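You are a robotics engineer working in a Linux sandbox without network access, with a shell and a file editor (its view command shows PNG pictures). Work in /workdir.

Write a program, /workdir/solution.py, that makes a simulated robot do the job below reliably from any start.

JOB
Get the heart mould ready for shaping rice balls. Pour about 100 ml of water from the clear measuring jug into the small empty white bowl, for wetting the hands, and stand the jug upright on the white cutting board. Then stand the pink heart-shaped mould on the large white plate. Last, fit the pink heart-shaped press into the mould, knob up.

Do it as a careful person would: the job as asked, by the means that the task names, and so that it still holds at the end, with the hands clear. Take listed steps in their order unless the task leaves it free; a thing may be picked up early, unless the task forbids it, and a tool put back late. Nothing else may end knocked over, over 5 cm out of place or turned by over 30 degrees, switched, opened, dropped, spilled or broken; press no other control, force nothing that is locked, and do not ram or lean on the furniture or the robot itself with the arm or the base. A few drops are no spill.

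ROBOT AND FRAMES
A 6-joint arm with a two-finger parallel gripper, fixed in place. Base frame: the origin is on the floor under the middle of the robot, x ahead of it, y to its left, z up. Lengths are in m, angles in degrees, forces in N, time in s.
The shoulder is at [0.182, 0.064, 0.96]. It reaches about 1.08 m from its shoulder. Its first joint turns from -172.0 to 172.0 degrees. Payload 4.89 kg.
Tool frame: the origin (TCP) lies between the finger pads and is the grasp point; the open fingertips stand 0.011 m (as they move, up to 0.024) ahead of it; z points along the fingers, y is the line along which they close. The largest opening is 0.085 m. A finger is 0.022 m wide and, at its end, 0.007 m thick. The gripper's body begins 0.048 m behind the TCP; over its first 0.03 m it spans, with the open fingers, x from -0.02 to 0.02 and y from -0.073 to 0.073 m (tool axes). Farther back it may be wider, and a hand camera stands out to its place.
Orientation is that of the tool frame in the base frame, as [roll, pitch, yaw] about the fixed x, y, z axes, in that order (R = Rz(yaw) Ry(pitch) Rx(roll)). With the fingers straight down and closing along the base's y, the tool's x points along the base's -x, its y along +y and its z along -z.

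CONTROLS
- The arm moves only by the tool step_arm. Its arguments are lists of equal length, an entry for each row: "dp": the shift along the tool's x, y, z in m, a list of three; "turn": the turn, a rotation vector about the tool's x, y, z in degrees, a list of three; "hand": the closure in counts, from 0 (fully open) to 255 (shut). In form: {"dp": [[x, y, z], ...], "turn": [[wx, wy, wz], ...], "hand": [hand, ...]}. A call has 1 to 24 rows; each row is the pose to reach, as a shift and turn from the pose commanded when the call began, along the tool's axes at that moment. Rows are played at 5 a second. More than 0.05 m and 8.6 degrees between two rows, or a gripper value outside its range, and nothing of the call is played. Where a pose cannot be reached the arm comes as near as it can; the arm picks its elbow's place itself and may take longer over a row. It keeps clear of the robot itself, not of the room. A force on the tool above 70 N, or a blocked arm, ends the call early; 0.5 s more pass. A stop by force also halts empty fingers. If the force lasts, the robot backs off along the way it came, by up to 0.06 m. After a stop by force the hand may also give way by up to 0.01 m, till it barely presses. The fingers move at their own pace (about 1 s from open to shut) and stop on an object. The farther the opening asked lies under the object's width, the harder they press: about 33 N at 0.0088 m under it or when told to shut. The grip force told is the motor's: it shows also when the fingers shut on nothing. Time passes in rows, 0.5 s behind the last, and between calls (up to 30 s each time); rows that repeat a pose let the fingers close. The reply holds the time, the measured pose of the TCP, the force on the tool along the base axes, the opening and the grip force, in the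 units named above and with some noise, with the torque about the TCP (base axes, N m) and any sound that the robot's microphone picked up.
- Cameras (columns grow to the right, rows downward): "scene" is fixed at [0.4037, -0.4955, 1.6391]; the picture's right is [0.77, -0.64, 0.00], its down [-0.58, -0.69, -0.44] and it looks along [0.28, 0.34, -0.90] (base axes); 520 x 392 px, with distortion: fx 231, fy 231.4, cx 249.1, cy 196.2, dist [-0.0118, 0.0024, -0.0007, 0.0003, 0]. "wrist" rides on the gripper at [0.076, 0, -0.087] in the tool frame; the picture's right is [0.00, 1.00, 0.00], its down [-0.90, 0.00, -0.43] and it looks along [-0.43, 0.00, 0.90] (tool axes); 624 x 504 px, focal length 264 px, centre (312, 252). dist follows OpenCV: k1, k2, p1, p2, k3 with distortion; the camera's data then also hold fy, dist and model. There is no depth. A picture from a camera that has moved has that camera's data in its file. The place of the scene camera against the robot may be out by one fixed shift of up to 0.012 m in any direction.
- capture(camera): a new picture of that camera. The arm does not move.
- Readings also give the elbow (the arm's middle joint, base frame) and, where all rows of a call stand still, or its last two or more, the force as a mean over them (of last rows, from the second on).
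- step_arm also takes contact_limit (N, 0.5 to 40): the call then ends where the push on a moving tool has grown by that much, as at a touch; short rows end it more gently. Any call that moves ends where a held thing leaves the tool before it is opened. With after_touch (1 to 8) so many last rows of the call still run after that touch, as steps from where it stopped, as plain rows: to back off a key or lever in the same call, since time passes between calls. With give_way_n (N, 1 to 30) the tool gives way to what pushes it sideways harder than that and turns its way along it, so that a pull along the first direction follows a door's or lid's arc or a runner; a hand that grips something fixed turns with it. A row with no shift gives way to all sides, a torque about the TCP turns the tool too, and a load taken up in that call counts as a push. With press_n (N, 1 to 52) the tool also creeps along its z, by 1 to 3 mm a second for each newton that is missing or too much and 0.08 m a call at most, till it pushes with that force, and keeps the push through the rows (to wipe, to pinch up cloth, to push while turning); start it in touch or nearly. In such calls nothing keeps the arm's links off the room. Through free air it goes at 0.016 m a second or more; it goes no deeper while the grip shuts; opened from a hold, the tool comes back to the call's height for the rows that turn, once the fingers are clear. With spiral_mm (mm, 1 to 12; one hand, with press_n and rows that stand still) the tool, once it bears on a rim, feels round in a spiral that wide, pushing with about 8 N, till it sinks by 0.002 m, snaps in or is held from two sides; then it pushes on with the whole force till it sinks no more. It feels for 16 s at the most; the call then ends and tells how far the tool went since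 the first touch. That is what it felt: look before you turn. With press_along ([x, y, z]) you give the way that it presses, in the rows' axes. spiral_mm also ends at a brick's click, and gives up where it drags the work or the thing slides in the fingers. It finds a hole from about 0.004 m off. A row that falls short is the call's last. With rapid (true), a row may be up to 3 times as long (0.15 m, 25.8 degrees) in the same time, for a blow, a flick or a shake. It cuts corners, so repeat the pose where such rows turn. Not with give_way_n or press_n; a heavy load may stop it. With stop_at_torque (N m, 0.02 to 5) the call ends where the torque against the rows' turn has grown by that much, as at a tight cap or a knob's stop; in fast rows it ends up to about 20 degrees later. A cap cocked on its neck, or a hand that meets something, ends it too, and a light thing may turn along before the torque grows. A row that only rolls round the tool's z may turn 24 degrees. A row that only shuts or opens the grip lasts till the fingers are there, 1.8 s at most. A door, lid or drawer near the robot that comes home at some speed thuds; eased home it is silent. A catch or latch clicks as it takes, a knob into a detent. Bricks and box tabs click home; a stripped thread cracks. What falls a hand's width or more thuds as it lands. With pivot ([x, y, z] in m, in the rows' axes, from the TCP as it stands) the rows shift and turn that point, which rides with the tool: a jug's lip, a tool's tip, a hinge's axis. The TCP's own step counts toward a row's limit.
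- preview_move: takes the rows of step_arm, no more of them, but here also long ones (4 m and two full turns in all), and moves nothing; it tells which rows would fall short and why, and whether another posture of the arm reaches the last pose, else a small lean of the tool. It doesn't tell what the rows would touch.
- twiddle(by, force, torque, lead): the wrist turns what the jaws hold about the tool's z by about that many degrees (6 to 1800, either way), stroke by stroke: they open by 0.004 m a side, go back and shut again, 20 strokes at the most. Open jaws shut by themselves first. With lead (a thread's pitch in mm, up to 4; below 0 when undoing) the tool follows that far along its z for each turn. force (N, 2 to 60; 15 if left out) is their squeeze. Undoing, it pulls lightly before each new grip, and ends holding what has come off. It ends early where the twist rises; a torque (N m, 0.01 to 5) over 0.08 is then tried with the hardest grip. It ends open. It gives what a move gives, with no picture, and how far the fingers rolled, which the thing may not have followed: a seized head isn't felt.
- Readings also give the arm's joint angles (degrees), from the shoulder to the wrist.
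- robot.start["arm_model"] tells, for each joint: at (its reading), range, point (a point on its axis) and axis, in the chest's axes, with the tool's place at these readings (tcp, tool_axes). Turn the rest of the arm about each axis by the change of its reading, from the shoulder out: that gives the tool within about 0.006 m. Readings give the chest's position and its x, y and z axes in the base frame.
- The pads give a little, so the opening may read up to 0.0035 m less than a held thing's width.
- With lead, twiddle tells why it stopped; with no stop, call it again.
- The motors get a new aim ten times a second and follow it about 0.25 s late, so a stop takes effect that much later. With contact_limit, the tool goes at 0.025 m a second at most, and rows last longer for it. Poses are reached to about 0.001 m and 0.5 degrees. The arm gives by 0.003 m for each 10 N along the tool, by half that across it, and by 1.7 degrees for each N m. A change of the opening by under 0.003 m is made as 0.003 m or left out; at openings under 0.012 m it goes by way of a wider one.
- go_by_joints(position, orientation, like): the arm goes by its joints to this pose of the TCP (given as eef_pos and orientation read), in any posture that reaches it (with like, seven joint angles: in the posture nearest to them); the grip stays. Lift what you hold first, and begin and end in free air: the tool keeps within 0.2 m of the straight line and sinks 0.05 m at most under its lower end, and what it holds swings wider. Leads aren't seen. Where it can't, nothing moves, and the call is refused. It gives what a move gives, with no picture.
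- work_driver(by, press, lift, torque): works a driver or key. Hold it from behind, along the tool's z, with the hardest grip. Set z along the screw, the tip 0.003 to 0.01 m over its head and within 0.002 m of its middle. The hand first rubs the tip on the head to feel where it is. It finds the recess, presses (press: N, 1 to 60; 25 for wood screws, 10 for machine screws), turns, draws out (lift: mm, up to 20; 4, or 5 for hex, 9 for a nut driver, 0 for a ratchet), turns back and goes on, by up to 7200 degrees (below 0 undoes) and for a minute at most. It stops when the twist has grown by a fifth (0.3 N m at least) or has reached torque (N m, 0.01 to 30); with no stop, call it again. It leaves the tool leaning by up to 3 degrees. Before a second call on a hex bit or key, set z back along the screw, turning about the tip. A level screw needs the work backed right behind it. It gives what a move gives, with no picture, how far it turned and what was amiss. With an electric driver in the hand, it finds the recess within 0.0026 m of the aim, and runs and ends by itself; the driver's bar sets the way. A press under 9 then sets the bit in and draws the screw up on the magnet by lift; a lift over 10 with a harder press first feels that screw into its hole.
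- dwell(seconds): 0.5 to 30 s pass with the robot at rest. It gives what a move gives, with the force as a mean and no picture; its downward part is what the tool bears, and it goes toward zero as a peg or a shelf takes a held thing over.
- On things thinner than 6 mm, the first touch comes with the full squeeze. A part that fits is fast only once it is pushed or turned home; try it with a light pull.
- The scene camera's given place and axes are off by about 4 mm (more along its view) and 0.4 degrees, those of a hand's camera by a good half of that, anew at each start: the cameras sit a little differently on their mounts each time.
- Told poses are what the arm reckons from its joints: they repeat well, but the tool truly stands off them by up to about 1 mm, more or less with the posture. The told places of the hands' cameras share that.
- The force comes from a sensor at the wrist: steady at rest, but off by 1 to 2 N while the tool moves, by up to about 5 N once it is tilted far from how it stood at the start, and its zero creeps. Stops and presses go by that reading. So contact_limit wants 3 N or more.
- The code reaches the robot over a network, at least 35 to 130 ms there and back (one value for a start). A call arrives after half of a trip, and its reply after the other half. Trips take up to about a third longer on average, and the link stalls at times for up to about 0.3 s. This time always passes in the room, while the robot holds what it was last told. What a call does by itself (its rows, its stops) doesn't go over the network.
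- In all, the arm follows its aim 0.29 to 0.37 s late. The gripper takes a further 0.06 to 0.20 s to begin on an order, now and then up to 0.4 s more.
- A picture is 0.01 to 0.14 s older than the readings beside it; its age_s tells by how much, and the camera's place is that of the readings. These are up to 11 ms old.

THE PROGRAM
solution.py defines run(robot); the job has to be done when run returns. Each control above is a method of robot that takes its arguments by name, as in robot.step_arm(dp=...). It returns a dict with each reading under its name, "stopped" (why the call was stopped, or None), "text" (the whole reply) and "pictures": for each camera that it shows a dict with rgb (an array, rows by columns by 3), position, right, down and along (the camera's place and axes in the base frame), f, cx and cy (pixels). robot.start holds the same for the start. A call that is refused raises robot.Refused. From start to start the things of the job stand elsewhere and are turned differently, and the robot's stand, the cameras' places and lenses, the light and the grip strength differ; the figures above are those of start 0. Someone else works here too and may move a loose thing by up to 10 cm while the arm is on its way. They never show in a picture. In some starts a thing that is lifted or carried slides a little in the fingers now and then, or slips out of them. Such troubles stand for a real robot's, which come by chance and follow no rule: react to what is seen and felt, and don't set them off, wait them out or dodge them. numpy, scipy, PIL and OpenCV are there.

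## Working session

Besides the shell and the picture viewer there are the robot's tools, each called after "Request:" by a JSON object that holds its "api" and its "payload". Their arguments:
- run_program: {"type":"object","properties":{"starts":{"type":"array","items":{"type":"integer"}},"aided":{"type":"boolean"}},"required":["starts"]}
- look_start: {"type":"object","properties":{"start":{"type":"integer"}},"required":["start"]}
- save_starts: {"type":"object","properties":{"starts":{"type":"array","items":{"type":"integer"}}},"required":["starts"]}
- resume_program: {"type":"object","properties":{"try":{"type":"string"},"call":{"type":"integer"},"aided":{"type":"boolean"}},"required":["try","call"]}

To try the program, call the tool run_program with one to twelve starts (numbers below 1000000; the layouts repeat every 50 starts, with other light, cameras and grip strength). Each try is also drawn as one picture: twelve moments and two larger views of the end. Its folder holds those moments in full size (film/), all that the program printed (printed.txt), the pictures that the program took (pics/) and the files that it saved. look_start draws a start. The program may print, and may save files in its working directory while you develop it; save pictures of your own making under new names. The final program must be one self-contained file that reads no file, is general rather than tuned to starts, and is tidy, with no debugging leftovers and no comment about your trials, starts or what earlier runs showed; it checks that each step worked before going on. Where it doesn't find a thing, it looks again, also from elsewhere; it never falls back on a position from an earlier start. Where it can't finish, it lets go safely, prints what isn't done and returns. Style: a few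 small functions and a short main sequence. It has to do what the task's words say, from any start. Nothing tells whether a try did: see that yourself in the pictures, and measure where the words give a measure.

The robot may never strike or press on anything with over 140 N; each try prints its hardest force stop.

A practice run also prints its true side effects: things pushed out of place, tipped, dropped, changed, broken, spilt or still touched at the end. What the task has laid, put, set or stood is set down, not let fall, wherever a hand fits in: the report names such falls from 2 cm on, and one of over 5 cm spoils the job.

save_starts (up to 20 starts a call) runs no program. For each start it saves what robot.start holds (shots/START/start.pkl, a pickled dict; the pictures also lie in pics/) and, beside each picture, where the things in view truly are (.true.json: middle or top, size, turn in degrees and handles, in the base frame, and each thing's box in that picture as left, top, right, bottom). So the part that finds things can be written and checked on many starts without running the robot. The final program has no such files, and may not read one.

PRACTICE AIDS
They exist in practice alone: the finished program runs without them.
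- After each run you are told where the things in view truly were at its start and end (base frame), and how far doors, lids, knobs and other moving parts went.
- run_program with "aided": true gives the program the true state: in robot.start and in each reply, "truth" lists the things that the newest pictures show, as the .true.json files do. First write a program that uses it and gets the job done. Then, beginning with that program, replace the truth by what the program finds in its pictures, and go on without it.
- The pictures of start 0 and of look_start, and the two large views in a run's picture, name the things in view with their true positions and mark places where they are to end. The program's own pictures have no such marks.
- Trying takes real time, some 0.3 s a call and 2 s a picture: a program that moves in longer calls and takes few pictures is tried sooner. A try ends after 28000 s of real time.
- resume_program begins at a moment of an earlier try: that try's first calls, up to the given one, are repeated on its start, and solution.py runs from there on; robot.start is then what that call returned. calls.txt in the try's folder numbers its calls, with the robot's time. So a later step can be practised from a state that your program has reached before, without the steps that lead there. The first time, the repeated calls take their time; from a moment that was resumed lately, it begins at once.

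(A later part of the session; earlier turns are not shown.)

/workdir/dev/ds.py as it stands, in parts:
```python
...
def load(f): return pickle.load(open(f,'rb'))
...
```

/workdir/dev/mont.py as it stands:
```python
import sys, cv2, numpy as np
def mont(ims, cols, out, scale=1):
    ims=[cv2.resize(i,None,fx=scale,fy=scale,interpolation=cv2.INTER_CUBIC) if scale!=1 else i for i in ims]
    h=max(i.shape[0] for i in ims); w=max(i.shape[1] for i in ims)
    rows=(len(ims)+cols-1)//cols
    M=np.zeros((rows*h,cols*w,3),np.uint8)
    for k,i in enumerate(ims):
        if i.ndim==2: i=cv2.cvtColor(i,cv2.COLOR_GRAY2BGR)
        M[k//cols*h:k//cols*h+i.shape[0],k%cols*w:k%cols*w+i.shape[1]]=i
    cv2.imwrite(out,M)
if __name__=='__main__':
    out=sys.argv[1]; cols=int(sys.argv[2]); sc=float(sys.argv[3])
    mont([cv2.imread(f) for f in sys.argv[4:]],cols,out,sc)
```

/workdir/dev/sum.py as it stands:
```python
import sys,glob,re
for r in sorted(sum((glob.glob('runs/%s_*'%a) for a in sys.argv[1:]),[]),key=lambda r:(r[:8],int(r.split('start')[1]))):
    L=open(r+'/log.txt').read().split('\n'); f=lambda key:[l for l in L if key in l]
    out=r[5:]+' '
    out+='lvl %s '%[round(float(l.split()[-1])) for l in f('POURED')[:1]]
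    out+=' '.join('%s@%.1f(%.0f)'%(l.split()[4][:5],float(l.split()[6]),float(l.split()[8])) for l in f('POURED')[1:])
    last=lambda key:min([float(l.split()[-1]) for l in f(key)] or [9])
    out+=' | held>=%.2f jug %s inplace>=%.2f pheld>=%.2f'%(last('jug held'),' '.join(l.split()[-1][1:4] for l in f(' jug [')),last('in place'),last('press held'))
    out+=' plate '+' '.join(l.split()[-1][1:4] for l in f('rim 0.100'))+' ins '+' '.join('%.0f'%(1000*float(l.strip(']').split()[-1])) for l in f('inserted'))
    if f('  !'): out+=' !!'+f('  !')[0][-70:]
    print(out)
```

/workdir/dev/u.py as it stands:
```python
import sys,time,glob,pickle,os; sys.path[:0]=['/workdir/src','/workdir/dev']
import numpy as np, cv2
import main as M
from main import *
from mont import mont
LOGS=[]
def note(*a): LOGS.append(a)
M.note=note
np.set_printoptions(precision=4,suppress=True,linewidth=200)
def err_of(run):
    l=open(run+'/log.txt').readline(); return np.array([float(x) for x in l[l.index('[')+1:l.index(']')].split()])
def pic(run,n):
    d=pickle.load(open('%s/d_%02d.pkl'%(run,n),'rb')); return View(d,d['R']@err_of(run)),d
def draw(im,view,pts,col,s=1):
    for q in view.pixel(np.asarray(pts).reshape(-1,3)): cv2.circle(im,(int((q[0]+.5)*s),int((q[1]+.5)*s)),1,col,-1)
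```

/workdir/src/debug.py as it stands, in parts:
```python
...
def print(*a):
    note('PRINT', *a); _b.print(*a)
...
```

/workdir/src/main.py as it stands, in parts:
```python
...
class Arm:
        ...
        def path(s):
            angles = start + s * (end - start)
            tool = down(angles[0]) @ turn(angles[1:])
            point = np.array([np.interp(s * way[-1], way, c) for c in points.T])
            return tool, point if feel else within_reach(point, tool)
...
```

Request:
{"api": "run_program", "payload": {"starts": [77,78,79,100,101,102,103,104,105,106,107,108]}}

```text
start 77: the program ran to its end; ended at 205 s after 113 calls; force stops 0; side effects: none; picture: runs/026_start77/film.png
truly, at the start (base frame, m): measuring jug middle [0.518, -0.322, 0.972], turned -168.0 degrees; small rice bowl middle [0.521, -0.115, 0.93], turned -41.0 degrees; board top [0.765, 0.03, 0.911], turned -89.0 degrees; heart rice mould middle [0.395, 0.096, 0.918], turned 95.0 degrees; serving plate top [0.745, -0.335, 0.906], turned -90.0 degrees; heart rice press middle [0.593, 0.29, 0.928], turned -159.0 degrees; heart mould top [0.394, 0.096, 0.9], turned 95.0 degrees; triangle rice press middle [0.687, 0.31, 0.928], turned -90.0 degrees
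truly, at the end (base frame, m): measuring jug middle [0.772, 0.018, 0.983], turned -61.0 degrees; small rice bowl middle [0.521, -0.115, 0.93], turned -41.0 degrees; heart rice mould middle [0.744, -0.337, 0.924], turned 107.0 degrees; serving plate top [0.745, -0.335, 0.906], turned -90.0 degrees; heart rice press middle [0.745, -0.336, 0.934], turned 107.0 degrees; heart mould top [0.743, -0.337, 0.906], turned 107.0 degrees; serving plate middle [0.745, -0.335, 0.91], turned -90.0 degrees; lunch box catch middle [0.923, -0.371, 0.944], turned to 0.0 degrees (shut 0.0, open 100.0); lunch box lid middle [0.997, -0.365, 0.967], turned to -0.0 degrees (shut 0.0, open 105.0); dip dish middle [0.88, -0.245, 0.913], turned -90.0 degrees; lunch box middle [1.0, -0.365, 0.921], turned -86.0 degrees; nori strip middle [0.998, -0.185, 0.905], its own corners [[0.95, -0.169, 0.904], [0.95, -0.202, 0.904], [1.045, -0.202, 0.904], [1.045, -0.169, 0.904]], 100% lying open; nori strip middle [1.0, -0.135, 0.905], its own corners [[0.954, -0.115, 0.904], [0.951, -0.147, 0.904], [1.046, -0.156, 0.904], [1.049, -0.123, 0.904]], 100% lying open; nori tray middle [1.0, -0.135, 0.906], turned -93.0 degrees
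truly, parts that move: lunch box catch turns from 0 (shut) to 100 (open) degrees: 0 at the start, 0 to 0 on the way, 0 at the end; right unit drawer slides from 0 (shut) to 475 (open) mm: 0 at the start, 0 to 0 on the way, 0 at the end; lunch box lid turns from 0 (shut) to 105 (open) degrees: -0 at the start, -0 to -0 on the way, -0 at the end
fit_press: what was held slipped
Done, with about 98 ml in the bowl.

start 78: the program ran to its end; ended at 204 s after 111 calls; force stops 0; side effects: none; picture: runs/026_start78/film.png
truly, at the start (base frame, m): measuring jug middle [0.552, -0.249, 0.972], turned -179.0 degrees; small rice bowl middle [0.616, 0.001, 0.93], turned 102.0 degrees; board top [0.865, 0.03, 0.911], turned -88.0 degrees; heart rice mould middle [0.478, 0.143, 0.918], turned -89.0 degrees; serving plate top [0.793, -0.364, 0.906], turned -6.0 degrees; heart rice press middle [0.531, 0.425, 0.928], turned -139.0 degrees; heart mould top [0.479, 0.143, 0.9], turned -89.0 degrees
truly, at the end (base frame, m): measuring jug middle [0.873, 0.016, 0.983], turned -60.0 degrees; small rice bowl middle [0.616, 0.001, 0.93], turned 102.0 degrees; heart rice mould middle [0.792, -0.363, 0.924], turned -73.0 degrees; serving plate top [0.793, -0.364, 0.906], turned -6.0 degrees; heart rice press middle [0.793, -0.363, 0.934], turned -73.0 degrees; heart mould top [0.792, -0.363, 0.906], turned -73.0 degrees; serving plate middle [0.793, -0.364, 0.91], turned -6.0 degrees; lunch box catch middle [1.023, -0.37, 0.944], turned to 0.0 degrees (shut 0.0, open 100.0); dip dish middle [0.98, -0.245, 0.913], turned -90.0 degrees; right unit drawer middle [0.677, -0.25, 0.78], slid to 0.0 (shut 0.0, open 0.475); lunch box lid middle [1.097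, -0.365, 0.967], turned to -0.0 degrees (shut 0.0, open 105.0); lunch box middle [1.1, -0.365, 0.921], turned -86.0 degrees
truly, parts that move: right unit drawer slides from 0 (shut) to 475 (open) mm: 0 at the start, 0 to 0 on the way, 0 at the end; right middle cupboard door turns from 0 (shut) to 108 (open) degrees: 0 at the start, 0 to 0 on the way, 0 at the end; lunch box catch turns from 0 (shut) to 100 (open) degrees: 0 at the start, 0 to 0 on the way, 0 at the end; lunch box lid turns from 0 (shut) to 105 (open) degrees: -0 at the start, -0 to -0 on the way, -0 at the end
fit_press: it has moved, or something is in the way
Done, with about 106 ml in the bowl.

start 79: the program ran to its end; ended at 198 s after 106 calls; force stops 0; side effects: none; picture: runs/026_start79/film.png
truly, at the start (base frame, m): measuring jug middle [0.464, -0.298, 0.972], turned -54.0 degrees; small rice bowl middle [0.476, -0.03, 0.93], turned 107.0 degrees; board top [0.769, 0.057, 0.911], turned 93.0 degrees; heart rice mould middle [0.464, 0.153, 0.918], turned -115.0 degrees; serving plate top [0.764, -0.287, 0.906], turned -77.0 degrees; heart rice press middle [0.452, 0.346, 0.928], turned 135.0 degrees; heart mould top [0.465, 0.153, 0.9], turned -115.0 degrees
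truly, at the end (base frame, m): measuring jug middle [0.774, 0.044, 0.983], turned -60.0 degrees; small rice bowl middle [0.476, -0.03, 0.93], turned 107.0 degrees; heart rice mould middle [0.765, -0.29, 0.924], turned -155.0 degrees; serving plate top [0.764, -0.287, 0.906], turned -77.0 degrees; heart rice press middle [0.765, -0.289, 0.934], turned -155.0 degrees; heart mould top [0.765, -0.29, 0.906], turned -155.0 degrees; serving plate middle [0.764, -0.287, 0.91], turned -77.0 degrees; lunch box catch middle [0.973, -0.321, 0.944], turned to 0.0 degrees (shut 0.0, open 100.0); dip dish middle [0.93, -0.195, 0.913], turned -90.0 degrees; lunch box lid middle [1.047, -0.315, 0.967], turned to -0.0 degrees (shut 0.0, open 105.0); lunch box middle [1.05, -0.315, 0.921], turned -86.0 degrees; nori strip middle [1.048, -0.135, 0.905], its own corners [[1.0, -0.119, 0.904], [1.0, -0.152, 0.904], [1.095, -0.152, 0.904], [1.095, -0.119, 0.904]], 100% lying open; right unit drawer middle [0.627, -0.2, 0.78], slid to 0.0 (shut 0.0, open 0.475); nori strip middle [1.05, -0.085, 0.905], its own corners [[1.004, -0.065, 0.904], [1.001, -0.097, 0.904], [1.096, -0.106, 0.904], [1.099, -0.073, 0.904]], 100% lying open; nori tray middle [1.05, -0.085, 0.906], turned -93.0 degrees
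truly, parts that move: right unit drawer slides from 0 (shut) to 475 (open) mm: 0 at the start, 0 to 0 on the way, 0 at the end; lunch box catch turns from 0 (shut) to 100 (open) degrees: 0 at the start, 0 to 0 on the way, 0 at the end; lunch box lid turns from 0 (shut) to 105 (open) degrees: -0 at the start, -0 to -0 on the way, -0 at the end
stand_mould: it has moved, or something is in the way
Done, with about 100 ml in the bowl.

start 100: the program ran to its end; ended at 228 s after 128 calls; force stops 0; side effects: none; picture: runs/026_start100/film.png
truly, at the start (base frame, m): measuring jug middle [0.499, -0.417, 0.972], turned -61.0 degrees; small rice bowl middle [0.465, -0.213, 0.93], turned -102.0 degrees; board top [0.815, 0.03, 0.911], turned -88.0 degrees; heart rice mould middle [0.591, 0.057, 0.918], turned -153.0 degrees; serving plate top [0.737, -0.406, 0.906], turned 159.0 degrees; heart rice press middle [0.545, 0.167, 0.928], turned -90.0 degrees; heart mould top [0.591, 0.056, 0.9], turned -153.0 degrees
truly, at the end (base frame, m): measuring jug middle [0.825, 0.015, 0.983], turned -60.0 degrees; small rice bowl middle [0.465, -0.213, 0.93], turned -102.0 degrees; board top [0.815, 0.03, 0.911], turned -89.0 degrees; heart rice mould middle [0.737, -0.406, 0.924], turned -164.0 degrees; heart rice press middle [0.738, -0.407, 0.934], turned -164.0 degrees; serving plate middle [0.737, -0.406, 0.91], turned 159.0 degrees; right unit drawer middle [0.627, -0.25, 0.78], slid to 0.0 (shut 0.0, open 0.475)
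truly, parts that move: right unit drawer slides from 0 (shut) to 475 (open) mm: 0 at the start, 0 to 0 on the way, 0 at the end; lunch box catch turns from 0 (shut) to 100 (open) degrees: 0 at the start, 0 to 0 on the way, 0 at the end; lunch box lid turns from 0 (shut) to 105 (open) degrees: -0 at the start, -0 to -0 on the way, -0 at the end
fit_press: what was held slipped
fit_press: it has moved, or something is in the way
Done, with about 100 ml in the bowl.

start 101: the program ran to its end; ended at 257 s after 151 calls; force stops 0; side effects: none; picture: runs/026_start101/film.png
truly, at the start (base frame, m): measuring jug middle [0.563, -0.302, 0.972], turned -145.0 degrees; small rice bowl middle [0.583, -0.082, 0.93], turned -160.0 degrees; board top [0.815, 0.03, 0.911], turned -88.0 degrees; heart rice mould middle [0.575, 0.073, 0.918], turned -77.0 degrees; serving plate top [0.795, -0.335, 0.906], turned -90.0 degrees; heart rice press middle [0.558, 0.368, 0.928], turned 71.0 degrees; heart mould top [0.576, 0.073, 0.9], turned -77.0 degrees
truly, at the end (base frame, m): measuring jug middle [0.824, 0.015, 0.983], turned -60.0 degrees; board top [0.815, 0.03, 0.911], turned -89.0 degrees; heart rice mould middle [0.8, -0.337, 0.924], turned -72.0 degrees; serving plate top [0.795, -0.335, 0.906], turned -90.0 degrees; heart rice press middle [0.799, -0.337, 0.934], turned -72.0 degrees; heart mould top [0.801, -0.336, 0.906], turned -72.0 degrees; serving plate middle [0.795, -0.335, 0.91], turned -90.0 degrees; lunch box catch middle [0.973, -0.37, 0.944], turned to 0.0 degrees (shut 0.0, open 100.0); lunch box lid middle [1.047, -0.365, 0.967], turned to -0.0 degrees (shut 0.0, open 105.0); lunch box middle [1.05, -0.365, 0.921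], turned -86.0 degrees; right unit drawer middle [0.627, -0.25, 0.78], slid to 0.0 (shut 0.0, open 0.475); nori tray middle [1.05, -0.135, 0.906], turned -93.0 degrees
truly, parts that move: lunch box catch turns from 0 (shut) to 100 (open) degrees: 0 at the start, 0 to 0 on the way, 0 at the end; right unit drawer slides from 0 (shut) to 475 (open) mm: 0 at the start, 0 to 0 on the way, 0 at the end; lunch box lid turns from 0 (shut) to 105 (open) degrees: -0 at the start, -0 to -0 on the way, -0 at the end
fit_press: it has moved, or something is in the way
Done, with about 97 ml in the bowl.

start 102: the program ran to its end; ended at 201 s after 107 calls; force stops 0; side effects: none; picture: runs/026_start102/film.png
truly, at the start (base frame, m): measuring jug middle [0.512, -0.317, 0.972], turned -100.0 degrees; small rice bowl middle [0.483, -0.138, 0.93], turned -96.0 degrees; board top [0.765, 0.03, 0.911], turned -89.0 degrees; heart rice mould middle [0.429, 0.108, 0.918], turned 154.0 degrees; serving plate top [0.727, -0.388, 0.906], turned 177.0 degrees; heart rice press middle [0.394, 0.223, 0.928], turned 91.0 degrees; heart mould top [0.429, 0.107, 0.9], turned 154.0 degrees
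truly, at the end (base frame, m): measuring jug middle [0.773, 0.018, 0.983], turned -60.0 degrees; small rice bowl middle [0.483, -0.138, 0.93], turned -96.0 degrees; heart rice mould middle [0.725, -0.388, 0.924], turned 103.0 degrees; serving plate top [0.727, -0.388, 0.906], turned 177.0 degrees; heart rice press middle [0.726, -0.387, 0.934], turned 103.0 degrees; heart mould top [0.724, -0.388, 0.906], turned 103.0 degrees; serving plate middle [0.727, -0.388, 0.91], turned 177.0 degrees; lunch box lid middle [0.997, -0.365, 0.967], turned to -0.0 degrees (shut 0.0, open 105.0); lunch box middle [1.0, -0.365, 0.921], turned -86.0 degrees; right unit drawer middle [0.577, -0.25, 0.78], slid to 0.0 (shut 0.0, open 0.475)
truly, parts that move: right unit drawer slides from 0 (shut) to 475 (open) mm: 0 at the start, 0 to 0 on the way, 0 at the end; lunch box catch turns from 0 (shut) to 100 (open) degrees: 0 at the start, 0 to 0 on the way, 0 at the end; right middle cupboard door turns from 0 (shut) to 108 (open) degrees: 0 at the start, 0 to 0 on the way, 0 at the end; lunch box lid turns from 0 (shut) to 105 (open) degrees: -0 at the start, -0 to -0 on the way, -0 at the end
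Done, with about 98 ml in the bowl.

start 103: the program ran to its end; ended at 194 s after 102 calls; force stops 0; side effects: none; picture: runs/026_start103/film.png
truly, at the start (base frame, m): measuring jug middle [0.438, -0.346, 0.972], turned 104.0 degrees; small rice bowl middle [0.466, -0.056, 0.93], turned -116.0 degrees; board top [0.765, 0.08, 0.911], turned -89.0 degrees; heart rice mould middle [0.476, 0.158, 0.918], turned 91.0 degrees; serving plate top [0.694, -0.241, 0.906], turned -8.0 degrees; heart rice press middle [0.442, 0.264, 0.928], turned -108.0 degrees; heart mould top [0.475, 0.158, 0.9], turned 91.0 degrees
truly, at the end (base frame, m): measuring jug middle [0.771, 0.065, 0.983], turned -60.0 degrees; small rice bowl middle [0.466, -0.056, 0.93], turned -116.0 degrees; heart rice mould middle [0.691, -0.24, 0.924], turned 25.0 degrees; serving plate top [0.694, -0.241, 0.906], turned -8.0 degrees; heart rice press middle [0.69, -0.24, 0.934], turned 25.0 degrees; heart mould top [0.69, -0.239, 0.906], turned 25.0 degrees; serving plate middle [0.694, -0.241, 0.91], turned -8.0 degrees; lunch box catch middle [0.923, -0.321, 0.944], turned to 0.0 degrees (shut 0.0, open 100.0); dip dish middle [0.88, -0.195, 0.913], turned -90.0 degrees; lunch box lid middle [0.997, -0.315, 0.967], turned to -0.0 degrees (shut 0.0, open 105.0); lunch box middle [1.0, -0.315, 0.921], turned -86.0 degrees; nori strip middle [0.998, -0.135, 0.905], its own corners [[0.95, -0.119, 0.904], [0.95, -0.152, 0.904], [1.045, -0.152, 0.904], [1.045, -0.119, 0.904]], 100% lying open; nori strip middle [1.0, -0.085, 0.905], its own corners [[0.954, -0.065, 0.904], [0.951, -0.097, 0.904], [1.046, -0.106, 0.904], [1.049, -0.073, 0.904]], 100% lying open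; nori tray middle [1.0, -0.085, 0.906], turned -93.0 degrees; right unit drawer middle [0.577, -0.2, 0.78], slid to 0.0 (shut 0.0, open 0.475); nori strip middle [1.002, -0.035, 0.905], its own corners [[0.955, -0.018, 0.904], [0.954, -0.051, 0.904], [1.049, -0.053, 0.904], [1.05, -0.02, 0.904]], 100% lying open
truly, parts that move: right unit drawer slides from 0 (shut) to 475 (open) mm: 0 at the start, 0 to 0 on the way, 0 at the end; lunch box catch turns from 0 (shut) to 100 (open) degrees: 0 at the start, 0 to 0 on the way, 0 at the end; lunch box lid turns from 0 (shut) to 105 (open) degrees: -0 at the start, -0 to -0 on the way, -0 at the end
Done, with about 100 ml in the bowl.

start 104: the program ran to its end; ended at 180 s after 95 calls; force stops 0; side effects: none; picture: runs/026_start104/film.png
truly, at the start (base frame, m): measuring jug middle [0.456, -0.266, 0.972], turned -138.0 degrees; small rice bowl middle [0.483, -0.054, 0.93], turned 125.0 degrees; board top [0.765, 0.08, 0.911], turned -89.0 degrees; heart rice mould middle [0.396, 0.262, 0.918], turned -120.0 degrees; serving plate top [0.725, -0.359, 0.906], turned 80.0 degrees; heart rice press middle [0.575, 0.202, 0.928], turned -11.0 degrees; heart mould top [0.397, 0.262, 0.9], turned -120.0 degrees; triangle rice press middle [0.687, 0.36, 0.928], turned -90.0 degrees
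truly, at the end (base frame, m): measuring jug middle [0.772, 0.067, 0.983], turned -61.0 degrees; board top [0.765, 0.08, 0.911], turned -89.0 degrees; heart rice mould middle [0.727, -0.358, 0.924], turned -162.0 degrees; serving plate top [0.725, -0.359, 0.906], turned 80.0 degrees; heart rice press middle [0.728, -0.358, 0.934], turned -162.0 degrees; heart mould top [0.727, -0.359, 0.906], turned -162.0 degrees; serving plate middle [0.725, -0.359, 0.91], turned 80.0 degrees; lunch box catch middle [0.923, -0.321, 0.944], turned to 0.0 degrees (shut 0.0, open 100.0); lunch box lid middle [0.997, -0.315, 0.967], turned to -0.0 degrees (shut 0.0, open 105.0); lunch box middle [1.0, -0.315, 0.921], turned -86.0 degrees; right unit drawer middle [0.577, -0.2, 0.78], slid to 0.0 (shut 0.0, open 0.475); nori strip middle [0.998, -0.135, 0.905], its own corners [[0.95, -0.119, 0.904], [0.95, -0.152, 0.904], [1.045, -0.152, 0.904], [1.045, -0.119, 0.904]], 100% lying open
truly, parts that move: right unit drawer slides from 0 (shut) to 475 (open) mm: 0 at the start, 0 to 0 on the way, 0 at the end; right middle cupboard door turns from 0 (shut) to 108 (open) degrees: 0 at the start, 0 to 0 on the way, 0 at the end; lunch box catch turns from 0 (shut) to 100 (open) degrees: 0 at the start, 0 to 0 on the way, 0 at the end; lunch box lid turns from 0 (shut) to 105 (open) degrees: -0 at the start, -0 to -0 on the way, -0 at the end
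Done, with about 101 ml in the bowl.

start 105: the program ran to its end; ended at 173 s after 95 calls; force stops 0; side effects: none; picture: runs/026_start105/film.png
truly, at the start (base frame, m): measuring jug middle [0.408, -0.252, 0.972], turned -104.0 degrees; small rice bowl middle [0.394, -0.025, 0.93], turned 20.0 degrees; board top [0.765, 0.08, 0.911], turned -88.0 degrees; heart rice mould middle [0.488, 0.208, 0.918], turned -25.0 degrees; serving plate top [0.654, -0.341, 0.906], turned 54.0 degrees; heart rice press middle [0.526, 0.376, 0.928], turned -81.0 degrees; heart mould top [0.488, 0.209, 0.9], turned -25.0 degrees
truly, at the end (base frame, m): measuring jug middle [0.772, 0.067, 0.983], turned -60.0 degrees; small rice bowl middle [0.394, -0.025, 0.93], turned 20.0 degrees; board top [0.765, 0.08, 0.911], turned -88.0 degrees; heart rice mould middle [0.654, -0.341, 0.924], turned -77.0 degrees; serving plate top [0.654, -0.341, 0.906], turned 54.0 degrees; heart rice press middle [0.652, -0.341, 0.934], turned -76.0 degrees; heart mould top [0.654, -0.341, 0.906], turned -77.0 degrees; serving plate middle [0.654, -0.341, 0.91], turned 54.0 degrees; lunch box catch middle [0.923, -0.32, 0.944], turned to 0.0 degrees (shut 0.0, open 100.0); dip dish middle [0.88, -0.195, 0.913], turned -90.0 degrees; lunch box lid middle [0.997, -0.315, 0.967], turned to -0.0 degrees (shut 0.0, open 105.0); lunch box middle [1.0, -0.315, 0.921], turned -86.0 degrees; nori strip middle [0.998, -0.135, 0.905], its own corners [[0.95, -0.119, 0.904], [0.95, -0.151, 0.904], [1.045, -0.151, 0.904], [1.045, -0.119, 0.904]], 100% lying open
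truly, parts that move: right unit drawer slides from 0 (shut) to 475 (open) mm: 0 at the start, 0 to 0 on the way, 0 at the end; lunch box catch turns from 0 (shut) to 100 (open) degrees: 0 at the start, 0 to 0 on the way, 0 at the end; lunch box lid turns from 0 (shut) to 105 (open) degrees: -0 at the start, -0 to -0 on the way, -0 at the end
Done, with about 96 ml in the bowl.

start 106: the program ran to its end; ended at 194 s after 98 calls; force stops 0; side effects: none; picture: runs/026_start106/film.png
truly, at the start (base frame, m): measuring jug middle [0.435, -0.243, 0.972], turned 95.0 degrees; small rice bowl middle [0.399, -0.051, 0.93], turned -159.0 degrees; board top [0.765, 0.08, 0.911], turned -89.0 degrees; heart rice mould middle [0.394, 0.338, 0.918], turned 144.0 degrees; serving plate top [0.688, -0.276, 0.906], turned -128.0 degrees; heart rice press middle [0.565, 0.414, 0.928], turned 53.0 degrees; heart mould top [0.393, 0.337, 0.9], turned 144.0 degrees
truly, at the end (base frame, m): measuring jug middle [0.772, 0.064, 0.983], turned -61.0 degrees; small rice bowl middle [0.399, -0.051, 0.93], turned -159.0 degrees; board top [0.765, 0.08, 0.911], turned -89.0 degrees; heart rice mould middle [0.687, -0.277, 0.924], turned 110.0 degrees; serving plate top [0.688, -0.276, 0.906], turned -128.0 degrees; heart rice press middle [0.687, -0.278, 0.934], turned 110.0 degrees; heart mould top [0.686, -0.278, 0.906], turned 110.0 degrees; serving plate middle [0.688, -0.276, 0.91], turned -128.0 degrees; lunch box catch middle [0.923, -0.321, 0.944], turned to 0.0 degrees (shut 0.0, open 100.0); dip dish middle [0.88, -0.195, 0.913], turned -90.0 degrees; lunch box lid middle [0.997, -0.315, 0.967], turned to -0.0 degrees (shut 0.0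, open 105.0); lunch box middle [1.0, -0.315, 0.921], turned -86.0 degrees; nori strip middle [0.998, -0.135, 0.905], its own corners [[0.95, -0.119, 0.904], [0.95, -0.152, 0.904], [1.045, -0.152, 0.904], [1.045, -0.119, 0.904]], 100% lying open; nori strip middle [1.0, -0.085, 0.905], its own corners [[0.954, -0.065, 0.904], [0.951, -0.097, 0.904], [1.046, -0.106, 0.904], [1.049, -0.073, 0.904]], 100% lying open; nori tray middle [1.0, -0.085, 0.906], turned -93.0 degrees; nori strip middle [1.002, -0.035, 0.905], its own corners [[0.955, -0.018, 0.904], [0.954, -0.051, 0.904], [1.049, -0.053, 0.904], [1.05, -0.02, 0.904]], 100% lying open
truly, parts that move: right unit drawer slides from 0 (shut) to 475 (open) mm: 0 at the start, 0 to 0 on the way, 0 at the end; right middle cupboard door turns from 0 (shut) to 108 (open) degrees: 0 at the start, 0 to 0 on the way, 0 at the end; lunch box catch turns from 0 (shut) to 100 (open) degrees: 0 at the start, 0 to 0 on the way, 0 at the end; lunch box lid turns from 0 (shut) to 105 (open) degrees: -0 at the start, -0 to -0 on the way, -0 at the end
Done, with about 101 ml in the bowl.

start 107: the program ran to its end; ended at 179 s after 96 calls; force stops 0; side effects: none; picture: runs/026_start107/film.png
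truly, at the start (base frame, m): measuring jug middle [0.457, -0.427, 0.972], turned 1.0 degrees; small rice bowl middle [0.486, -0.164, 0.93], turned 103.0 degrees; board top [0.815, 0.03, 0.911], turned -89.0 degrees; heart rice mould middle [0.6, -0.017, 0.918], turned -99.0 degrees; serving plate top [0.705, -0.312, 0.906], turned -97.0 degrees; heart rice press middle [0.577, 0.279, 0.928], turned -28.0 degrees; heart mould top [0.601, -0.017, 0.9], turned -99.0 degrees; triangle rice press middle [0.737, 0.31, 0.928], turned -90.0 degrees
truly, at the end (base frame, m): measuring jug middle [0.822, 0.015, 0.983], turned -61.0 degrees; small rice bowl middle [0.486, -0.164, 0.93], turned 103.0 degrees; heart rice mould middle [0.703, -0.313, 0.924], turned -73.0 degrees; serving plate top [0.705, -0.312, 0.906], turned -97.0 degrees; heart rice press middle [0.703, -0.314, 0.934], turned -73.0 degrees; heart mould top [0.704, -0.313, 0.906], turned -73.0 degrees; serving plate middle [0.705, -0.312, 0.91], turned -97.0 degrees; lunch box catch middle [0.973, -0.371, 0.944], turned to 0.0 degrees (shut 0.0, open 100.0); dip dish middle [0.93, -0.245, 0.913], turned -90.0 degrees; lunch box lid middle [1.047, -0.365, 0.967], turned to -0.0 degrees (shut 0.0, open 105.0); lunch box middle [1.05, -0.365, 0.921], turned -86.0 degrees; right unit drawer middle [0.627, -0.25, 0.78], slid to 0.0 (shut 0.0, open 0.475); nori strip middle [1.048, -0.185, 0.905], its own corners [[1.0, -0.169, 0.904], [1.0, -0.202, 0.904], [1.095, -0.202, 0.904], [1.095, -0.169, 0.904]], 100% lying open; nori strip middle [1.05, -0.135, 0.905], its own corners [[1.004, -0.115, 0.904], [1.001, -0.147, 0.904], [1.096, -0.156, 0.904], [1.099, -0.123, 0.904]], 100% lying open; nori tray middle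 [1.05, -0.135, 0.906], turned -93.0 degrees; white board middle [0.815, 0.03, 0.905], turned -89.0 degrees
truly, parts that move: right unit drawer slides from 0 (shut) to 475 (open) mm: 0 at the start, 0 to 0 on the way, 0 at the end; lunch box catch turns from 0 (shut) to 100 (open) degrees: 0 at the start, 0 to 0 on the way, 0 at the end; lunch box lid turns from 0 (shut) to 105 (open) degrees: -0 at the start, -0 to -0 on the way, -0 at the end
Done, with about 101 ml in the bowl.

start 108: the program ran to its end; ended at 179 s after 96 calls; force stops 0; side effects: none; picture: runs/026_start108/film.png
truly, at the start (base frame, m): measuring jug middle [0.496, -0.322, 0.972], turned -137.0 degrees; small rice bowl middle [0.563, -0.052, 0.93], turned -28.0 degrees; board top [0.815, 0.08, 0.911], turned -88.0 degrees; heart rice mould middle [0.45, 0.314, 0.918], turned 113.0 degrees; serving plate top [0.755, -0.361, 0.906], turned 179.0 degrees; heart rice press middle [0.593, 0.313, 0.928], turned -42.0 degrees; heart mould top [0.449, 0.314, 0.9], turned 113.0 degrees
truly, at the end (base frame, m): measuring jug middle [0.822, 0.065, 0.983], turned -60.0 degrees; small rice bowl middle [0.563, -0.052, 0.93], turned -28.0 degrees; heart rice mould middle [0.753, -0.36, 0.924], turned 20.0 degrees; serving plate top [0.755, -0.361, 0.906], turned 179.0 degrees; heart rice press middle [0.754, -0.36, 0.934], turned 20.0 degrees; heart mould top [0.753, -0.359, 0.906], turned 20.0 degrees; serving plate middle [0.755, -0.361, 0.91], turned 179.0 degrees; lunch box catch middle [0.973, -0.32, 0.944], turned to 0.0 degrees (shut 0.0, open 100.0); dip dish middle [0.93, -0.195, 0.913], turned -90.0 degrees; lunch box lid middle [1.047, -0.315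, 0.967], turned to -0.0 degrees (shut 0.0, open 105.0); right unit drawer middle [0.627, -0.2, 0.78], slid to 0.0 (shut 0.0, open 0.475); lunch box middle [1.05, -0.315, 0.921], turned -86.0 degrees
truly, parts that move: right unit drawer slides from 0 (shut) to 475 (open) mm: 0 at the start, 0 to 0 on the way, 0 at the end; lunch box catch turns from 0 (shut) to 100 (open) degrees: 0 at the start, 0 to 0 on the way, 0 at the end; lunch box lid turns from 0 (shut) to 105 (open) degrees: -0 at the start, -0 to -0 on the way, -0 at the end
Done, with about 97 ml in the bowl.
```

```bash
cd /workdir; python dev/sum.py 026; for r in runs/026_*; do echo "== $r"; grep -E "WEIGHT" $r/log.txt | cut -c1-120; done; grep -h -E "above" runs/026_*/log.txt | cut -c17-100 | head -30
```

```text
026_start77 lvl [189] 22.37@67.7(170) 98.17@75.3(166) | held>=0.52 jug .65 .50 .20 .39 inplace>=0.80 pheld>=1.00 plate .98 .36 .97 .98 .97 .73 ins 1
026_start78 lvl [220] 52.37@65.2(230) 106.2@69.4(234) | held>=0.46 jug .66 .53 .20 .33 inplace>=-0.12 pheld>=0.99 plate .97 .34 .98 .98 .97 .79 ins -0
026_start79 lvl [195] 47.99@67.1(201) 100.1@72.0(200) | held>=0.43 jug .57 .47 .19 .41 inplace>=0.12 pheld>=0.99 plate .97 .38 .97 .98 .73 ins -0
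026_start100 lvl [212] 47.34@65.8(217) 100.0@70.5(215) | held>=0.40 jug .60 .46 .19 .38 inplace>=-0.03 pheld>=0.99 plate .91 .38 .96 .95 .95 .95 .74 ins -1
026_start101 lvl [221] 24.23@65.1(203) 96.54@71.9(197) | held>=0.41 jug .64 .46 .20 .38 inplace>=-0.03 pheld>=0.87 plate .95 .34 .96 .97 .97 .75 .79 .79 .78 .72 .72 .74 .74 ins 34 34 33 34 34 35 34 -0
026_start102 lvl [230] 43.92@64.4(231) 97.76@69.3(227) | held>=0.23 jug .60 .40 .20 .39 inplace>=0.82 pheld>=1.00 plate .97 .41 .97 .96 .74 .74 .76 ins 35 36 0
026_start103 lvl [187] 36.69@67.9(181) 99.93@74.0(179) | held>=0.37 jug .56 .52 .20 .31 inplace>=0.70 pheld>=1.00 plate .96 .36 .96 .97 .73 .72 ins 35 -1
026_start104 lvl [182] 50.52@68.3(191) 101.1@73.0(190) | held>=0.30 jug .70 .52 .20 .41 inplace>=0.89 pheld>=0.99 plate .93 .38 .96 .96 .75 ins 0
026_start105 lvl [191] 40.12@67.5(190) 96.31@73.2(184) | held>=0.47 jug .62 .41 .19 .32 inplace>=0.80 pheld>=1.00 plate .97 .35 .96 .96 .72 ins 0
026_start106 lvl [211] 47.92@65.8(217) 101.2@70.5(217) | held>=0.44 jug .60 .48 .19 .36 inplace>=0.82 pheld>=0.98 plate .97 .37 .97 .97 .71 ins -0
026_start107 lvl [200] 47.30@66.8(205) 100.8@71.7(204) | held>=0.42 jug .60 .48 .20 .39 inplace>=0.85 pheld>=1.00 plate .98 .39 .98 .98 .74 ins 1
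026_start108 lvl [196] 36.52@67.1(191) 96.70@73.0(185) | held>=0.47 jug .66 .50 .20 .38 inplace>=0.82 pheld>=1.00 plate .93 .35 .96 .96 .70 ins 1
== runs/026_start100
  40.7 c18 p6 WEIGHT [-0.1, -0.2, -3.9] [0.07, 0.17, -0.01] ml 0 [179.9, -0.2, 72.2]
  63.3 c32 p12 WEIGHT [-0.2, 0.4, -3.5] [-0.04, 0.16, -0.01] ml 47.343 [179.7, -0.4, 72.0]
  86.0 c46 p18 WEIGHT [-0.8, 0.5, -2.9] [-0.02, 0.06, -0.01] ml 100.001 [179.6, -0.3, 72.1]
== runs/026_start101
  38.1 c18 p6 WEIGHT [-0.8, -0.5, -4.2] [0.05, 0.06, -0.01] ml 0 [179.8, -0.2, 91.2]
  60.9 c32 p12 WEIGHT [-0.4, -0.2, -4.1] [0.04, 0.11, 0.0] ml 24.230 [179.7, -0.3, 91.1]
  83.7 c46 p18 WEIGHT [-0.3, -0.1, -2.8] [0.0, 0.08, 0.0] ml 96.542 [179.7, 0.0, 90.7]
== runs/026_start102
  38.9 c18 p6 WEIGHT [0.1, -0.5, -3.8] [0.11, 0.17, 0.01] ml 0 [179.9, -0.1, 82.3]
  62.7 c32 p12 WEIGHT [-0.1, -0.2, -3.4] [0.03, 0.17, 0.01] ml 43.929 [179.7, -0.2, 82.5]
  86.8 c46 p18 WEIGHT [-0.5, 0.0, -3.0] [0.0, 0.05, 0.01] ml 97.762 [179.8, -0.6, 82.1]
== runs/026_start103
  44.5 c18 p6 WEIGHT [-0.2, 0.0, -3.4] [0.01, 0.13, -0.01] ml 0 [-179.7, 0.1, 91.7]
  67.8 c32 p12 WEIGHT [-0.6, 0.3, -3.2] [-0.07, 0.07, -0.01] ml 36.699 [179.8, 0.0, 91.8]
  91.1 c46 p18 WEIGHT [-0.6, -0.3, -2.5] [0.04, 0.03, -0.01] ml 99.932 [179.8, 0.1, 91.7]
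== runs/026_start104
  38.9 c18 p6 WEIGHT [0.0, 0.0, -3.9] [0.0, 0.16, 0.01] ml 0 [179.8, 0.1, 92.5]
  62.9 c32 p12 WEIGHT [-0.2, 0.3, -3.8] [-0.04, 0.1, 0.0] ml 50.526 [179.7, -0.2, 92.5]
  87.3 c46 p18 WEIGHT [-0.2, 0.4, -3.2] [-0.07, 0.1, 0.0] ml 101.117 [179.7, -0.3, 92.6]
== runs/026_start105
  38.2 c18 p6 WEIGHT [-0.2, -0.6, -3.3] [0.1, 0.1, -0.02] ml 0 [179.7, 0.1, 95.7]
  61.3 c32 p12 WEIGHT [-0.2, 0.0, -3.6] [-0.01, 0.1, -0.02] ml 40.125 [179.9, -0.3, 95.9]
  85.2 c46 p18 WEIGHT [-0.2, 0.2, -2.6] [-0.03, 0.08, 0.0] ml 96.318 [179.9, -0.2, 95.8]
== runs/026_start106
  48.1 c20 p6 WEIGHT [0.6, -0.2, -2.8] [0.03, 0.25, 0.01] ml 0 [179.9, -0.3, 91.2]
  72.5 c34 p12 WEIGHT [0.2, -0.6, -2.0] [0.06, 0.21, 0.03] ml 47.929 [179.7, -0.2, 91.4]
  96.3 c48 p18 WEIGHT [0.1, -0.3, -1.8] [0.04, 0.17, 0.02] ml 101.291 [179.9, -0.5, 91.1]
== runs/026_start107
  46.0 c19 p6 WEIGHT [0.1, -0.2, -3.6] [0.07, 0.17, 0.01] ml 0 [-179.9, 0.0, 78.9]
  70.0 c33 p12 WEIGHT [-0.1, 0.2, -3.3] [0.01, 0.15, 0.0] ml 47.304 [179.6, -0.1, 78.6]
  94.0 c47 p18 WEIGHT [-0.5, 0.5, -2.6] [-0.04, 0.06, 0.0] ml 100.887 [179.9, 0.0, 79.0]
== runs/026_start108
  38.1 c18 p6 WEIGHT [-0.2, -0.3, -3.4] [0.06, 0.13, 0.0] ml 0 [179.6, -0.2, 93.7]
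  60.6 c32 p12 WEIGHT [-0.1, -0.4, -2.9] [0.06, 0.13, -0.02] ml 36.526 [179.6, 0.0, 93.8]
  83.4 c46 p18 WEIGHT [-0.2, -0.1, -2.4] [0.02, 0.1, -0.02] ml 96.708 [180.0, -0.1, 93.8]
== runs/026_start77
  37.4 c18 p6 WEIGHT [0.0, -0.4, -3.6] [0.09, 0.16, 0.0] ml 0 [179.8, 0.1, 85.9]
  59.7 c32 p12 WEIGHT [-0.2, -0.4, -3.0] [0.06, 0.13, 0.0] ml 22.377 [179.6, -0.3, 86.0]
  82.3 c46 p18 WEIGHT [0.0, 0.6, -1.9] [-0.06, 0.11, 0.0] ml 98.176 [179.8, -0.1, 85.7]
== runs/026_start78
  39.2 c18 p6 WEIGHT [-0.4, 0.0, -3.9] [-0.03, 0.11, -0.01] ml 0 [179.8, 0.3, 100.2]
  61.7 c32 p12 WEIGHT [-0.1, -0.8, -3.4] [0.08, 0.15, -0.01] ml 52.375 [179.8, 0.0, 99.9]
  84.6 c46 p18 WEIGHT [-0.2, 0.5, -2.8] [-0.1, 0.1, 0.01] ml 106.277 [179.8, -0.2, 100.3]
== runs/026_start79
  42.1 c18 p6 WEIGHT [0.3, -0.2, -3.5] [-0.03, 0.2, 0.01] ml 0 [-179.9, -0.2, 96.1]
  65.8 c32 p12 WEIGHT [-0.1, 0.2, -3.3] [-0.08, 0.13, -0.02] ml 47.993 [179.9, -0.1, 96.0]
  89.1 c46 p18 WEIGHT [-0.1, 0.5, -3.0] [-0.11, 0.08, 0.0] ml 100.189 [179.7, -0.2, 95.8]
above [-0.0003  0.0014  0.0604] [-0.2345  0.0547 -0.4668]
above [0.0001 0.0004 0.0472] [ 0.2589 -0.1445  0.5332]
above [-0.0005  0.0003  0.0606] [-0.0509 -0.0831 -0.0271]
above [-0.0006  0.0005  0.0477] [-0.0509 -0.183  -0.0245]
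above [-0.0013  0.0004  0.0595] [-0.2058 -0.0023 -0.1389]
above [-0.     -0.0002  0.0475] [-0.2057 -0.1022 -0.1352]
above [-0.0013  0.0001  0.0599] [-0.1159  0.1167  0.0932]
above [0.0003 0.0009 0.0477] [-0.1159  0.1167  0.0932]
above [-0.0015  0.0013  0.0598] [ 0.1631 -0.0261  0.204 ]
above [-0.0007 -0.0003  0.0473] [ 0.1614 -0.1387  0.1185]
above [-0.0011  0.0013  0.0612] [-0.2266 -0.2214  0.0783]
above [ 0.0002 -0.0008  0.0468] [0.4735 0.0754 0.036 ]
above [-0.0008  0.0013  0.0606] [-0.2146 -0.1283 -0.0622]
above [ 0.0001 -0.0004  0.0469] [-0.0149  0.2677 -0.1194]
above [-0.0016  0.0018  0.0599] [-0.0908  0.1676  0.3681]
above [ 0.0008 -0.0006  0.0469] [-0.0833 -0.0023 -0.1126]
above [-0.0009  0.0008  0.0593] [-0.1768 -0.0859  0.1453]
above [-0.0011 -0.0001  0.0479] [0.4232 0.0972 0.0176]
bove [ 0.0001 -0.0002  0.0597] [ 0.0982 -0.1308 -0.2554]
bove [-0.0001  0.0003  0.047 ] [-0.2073  0.1768  0.1386]
bove [-0.0007 -0.001   0.0598] [-0.2567  0.0627  0.113 ]
bove [ 0.0003 -0.0002  0.0468] [0.2433 0.0622 0.1132]
above [-0.0005 -0.0002  0.0593] [0.2213 0.1501 0.1358]
above [-0.0004 -0.0003  0.0466] [0.2213 0.1501 0.1358]
bove [0.0009 0.0007 0.0598] [ 0.0141 -0.0895 -0.2688]
bove [-0.0002 -0.      0.0473] [ 0.0153 -0.0911  0.2312]
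bove [0.0008 0.0006 0.0592] [ 0.0342  0.1734 -0.0237]
bove [ 0.0004 -0.0005  0.0473] [ 0.0342  0.0734 -0.024 ]
bove [-0.0006  0.0001  0.0597] [-0.2091  0.3686 -0.1   ]
bove [ 0.0001 -0.0004  0.0469] [ 0.0823 -0.2563  0.4747]
```

```bash
cd /workdir && sed -n '/STEP fit_press/,$p' runs/026_start101/log.txt | cut -c1-140
```

```text
 130.8 c73 p25 STEP fit_press
 132.4 c75 p26 best [ 0.7965 -0.3393  0.906 ] -72.092 1.000
 132.4 c75 p26 mould floor 0.007
 132.4 c75 p26 rim 0.100 [ 0.7961 -0.3376] 0.972
 138.2 c77 p27 best [0.5493 0.3705 0.9   ] 71.328 0.440
 138.2 c77 p27 best [0.5579 0.3675 0.9   ] 71.094 0.998
 138.2 c77 p27 knob [-0.0018  0.0003  0.047 ] 0.890
 142.3 c80 p28 in place -0.025
 142.3 c80 p28 PRINT fit_press: it has moved, or something is in the way
 147.4 c83 p28 STEP fit_press
 155.2 c87 p29 best [ 0.7967 -0.3393  0.906 ] -71.900 1.000
 155.2 c87 p29 mould floor 0.005
 155.2 c87 p29 rim 0.100 [ 0.7966 -0.3373] 0.972
 160.8 c89 p30 best [0.5988 0.4073 0.9   ] -167.394 0.367
 160.8 c89 p30 best [0.6263 0.3977 0.9   ] 67.399 0.976
 160.8 c89 p30 knob [-0.0003  0.0016  0.0508] 0.814
 162.8 c91 p31 best [0.6176 0.4014 0.9   ] 67.475 0.434
 162.8 c91 p31 best [0.626  0.3979 0.9   ] 66.818 0.998
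 162.8 c91 p31 knob [-0.0009  0.0009  0.047 ] 0.901
 167.0 c94 p32 in place 0.858
 169.8 c96 p33 in place 0.763
 171.8 c97 p33 gap 0.026
 173.3 c98 p33 route [ 0.4228 -0.1137  0.722  -0.4354] 0.035 0
 182.7 c101 p34 press held [-1.4493 -0.6163  0.1151  0.9881 -0.1389 -0.2981] 0.982
 182.7 c101 p34 best [ 0.7966 -0.338   0.906 ] -71.860 1.000
 182.7 c101 p34 rim 0.100 [ 0.7964 -0.3358] 0.752
 184.9 c102 p34 above [-0.0005  0.0003  0.0606] [-0.0509 -0.0831 -0.0271]
 186.0 c103 p34 above [-0.0006  0.0005  0.0477] [-0.0509 -0.183  -0.0245]
 188.3 c104 p34   stopped stopped in row 9: the force on the tool changed by [0.7974, -0.3392, 1.0008] [0.4, 0.4, -0.3] 0.026
 188.3 c104 p34 inserted [ 0.0001 -0.0002  0.0341]
 191.1 c107 p35 press held [-1.9932 -0.2081 -0.3006 -0.3779 -0.1062 -0.2081] 0.936
 191.1 c107 p35 best [ 0.798  -0.3386  0.906 ] -71.339 0.957
 191.1 c107 p35 rim 0.100 [ 0.7959 -0.3363] 0.793
 193.3 c108 p35 above [-0.0013  0.0004  0.0595] [-0.2058 -0.0023 -0.1389]
 194.4 c109 p35 above [-0.     -0.0002  0.0475] [-0.2057 -0.1022 -0.1352]
 196.7 c110 p35   stopped stopped in row 8: the force on the tool changed by [0.7992, -0.3388, 1.0012] [-0.1, -0.4, -0.6] 0.026
 196.7 c110 p35 inserted [ 0.0007 -0.0006  0.0344]
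 199.4 c113 p36 press held [-4.6837 -0.7181 -0.2134  0.3802 -0.0492 -0.7867] 0.969
 199.4 c113 p36 best [ 0.7982 -0.3383  0.906 ] -71.942 0.967
 199.4 c113 p36 rim 0.100 [ 0.7961 -0.3361] 0.794
 201.8 c114 p36 above [-0.0013  0.0001  0.0599] [-0.1159  0.1167  0.0932]
 202.8 c115 p36 above [0.0003 0.0009 0.0477] [-0.1159  0.1167  0.0932]
 205.2 c116 p36   stopped stopped in row 9: the force on the tool changed by [0.7999, -0.3386, 0.999] [-0.1, 0.7, -0.3] 0.026
 205.2 c116 p36 inserted [ 0.0005 -0.      0.0328]
 208.3 c119 p37 press held [-7.8673  0.8877 -1.0008 -0.7446 -0.1525 -1.4972] 0.898
 208.3 c119 p37 best [ 0.7982 -0.3385  0.906 ] -71.944 0.903
 208.3 c119 p37 rim 0.100 [ 0.7962 -0.3369] 0.786
 210.6 c120 p37 above [-0.0015  0.0013  0.0598] [ 0.1631 -0.0261  0.204 ]
 211.7 c121 p37 above [-0.0007 -0.0003  0.0473] [ 0.1614 -0.1387  0.1185]
 213.9 c122 p37   stopped stopped in row 8: the force on the tool changed by [0.7994, -0.3378, 0.9994] [-0.5, -0.1, -0.6] 0.026
 213.9 c122 p37 inserted [-0.0004 -0.0005  0.034 ]
 216.7 c125 p38 press held [-8.0672 -1.0244 -0.7296  0.9219 -0.1367 -1.4185] 0.978
 216.7 c125 p38 best [ 0.7979 -0.3383  0.906 ] -72.029 1.000
 216.7 c125 p38 rim 0.100 [ 0.7959 -0.336 ] 0.720
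 219.0 c126 p38 above [-0.0011  0.0013  0.0612] [-0.2266 -0.2214  0.0783]
 220.1 c127 p38 above [ 0.0002 -0.0008  0.0468] [0.4735 0.0754 0.036 ]
 222.2 c128 p38   stopped stopped in row 8: the force on the tool changed by [0.8005, -0.3396, 0.9999] [-0.8, -0.5, 0.4] 0.026
 222.2 c128 p38 inserted [ 0.0005 -0.0005  0.0345]
 225.0 c131 p39 press held [-8.1852 -0.0618 -1.1157 -0.4087 -0.275  -1.2339] 0.873
 225.0 c131 p39 best [ 0.7981 -0.3387  0.906 ] -72.086 0.903
 225.0 c131 p39 rim 0.100 [ 0.7966 -0.3374] 0.721
 227.2 c132 p39 above [-0.0008  0.0013  0.0606] [-0.2146 -0.1283 -0.0622]
 228.3 c133 p39 above [ 0.0001 -0.0004  0.0469] [-0.0149  0.2677 -0.1194]
 230.5 c134 p39   stopped stopped in row 8: the force on the tool changed by [0.8003, -0.338, 1.0002] [-0.4, -0.3, 0.4] 0.026
 230.5 c134 p39 inserted [ 0.0002 -0.0001  0.0346]
 233.4 c137 p40 press held [-8.1083 -0.9689 -0.7347  0.7261 -0.0882 -1.4854] 0.975
 233.4 c137 p40 best [ 0.7985 -0.3387  0.906 ] -71.970 1.000
 233.4 c137 p40 rim 0.100 [ 0.7961 -0.3365] 0.743
 235.7 c138 p40 above [-0.0016  0.0018  0.0599] [-0.0908  0.1676  0.3681]
 236.7 c139 p40 above [ 0.0008 -0.0006  0.0469] [-0.0833 -0.0023 -0.1126]
 238.9 c140 p40   stopped stopped in row 8: the force on the tool changed by [0.8001, -0.3394, 0.9994] [-0.6, -0.5, -0.1] 0.026
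 238.9 c140 p40 inserted [-0.0004 -0.0001  0.034 ]
 241.8 c143 p41 press held [-8.3238  0.0284 -1.0758 -0.5816 -0.3258 -1.4292] 0.872
 241.8 c143 p41 best [ 0.7985 -0.3384  0.906 ] -71.843 0.903
 241.8 c143 p41 rim 0.100 [ 0.796  -0.3362] 0.743
 244.1 c144 p41 above [-0.0009  0.0008  0.0593] [-0.1768 -0.0859  0.1453]
 245.1 c145 p41 above [-0.0011 -0.0001  0.0479] [0.4232 0.0972 0.0176]
 250.2 c146 p41   stopped stopped in row 22: the force on the tool changed b [0.8004, -0.3374, 0.965] [-0.9, 0.1, 0.5] 0.026
 250.2 c146 p41 inserted [-0.0001  0.     -0.0004]
 257.1 c151 p42 best [ 0.8007 -0.3394  0.906 ] -72.043 1.000
 257.1 c151 p42 mould floor 0.235
 257.1 c151 p42 knob [-0.0003  0.0004  0.047 ] 1.262
 257.1 c151 p42 PRINT Done, with about 97 ml in the bowl.
```

```bash
cd /workdir && export OMP_NUM_THREADS=1 && cat > /tmp/b.py <<'E'
import sys; sys.path.insert(0,'dev')
from u import *
D=pickle.load(open('/tmp/D.pkl','rb'))
r,n,h,c=D[0]
v,d=pic(r,n)
for k in ('heart rice press','heart rice mould','heart mould top','heart mould'):
    print(k,d['all'].get(k))
print(d.keys(), d['age_s'] if 'age_s' in d else None)
E
python /tmp/b.py; python - <<'E'
import sys; sys.path.insert(0,'dev')
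from u import *
ims=[]
for n in (34,37,38,41):
    v,d=pic('runs/026_start101',n); ims.append(cv2.resize(d['rgb'][50:350,190:440,::-1],None,fx=1.5,fy=1.5,interpolation=cv2.INTER_CUBIC))
mont(ims,4,'view/a.png')
E
```

```text
heart rice press {'name': 'heart rice press', 'centre': [0.804, -0.412, 0.987], 'size': [0.074, 0.066, 0.056], 'yaw': -72.0, 'tilt': 0, 'foot_top_z': [0.959, 1.015]}
heart rice mould {'name': 'heart rice mould', 'centre': [0.794, -0.338, 0.924], 'size': [0.082, 0.075, 0.036], 'yaw': -72.0, 'tilt': 0, 'foot_top_z': [0.906, 0.942]}
heart mould top None
heart mould {'name': 'heart mould', 'top': [0.795, -0.338, 0.906], 'size': [0.033, 0.033], 'yaw': -72.0}
dict_keys(['position', 'right', 'down', 'along', 'f', 'cx', 'cy', 'age_s', 'rgb', 'all', 'tcp', 'R', 'gap']) 0.085
```

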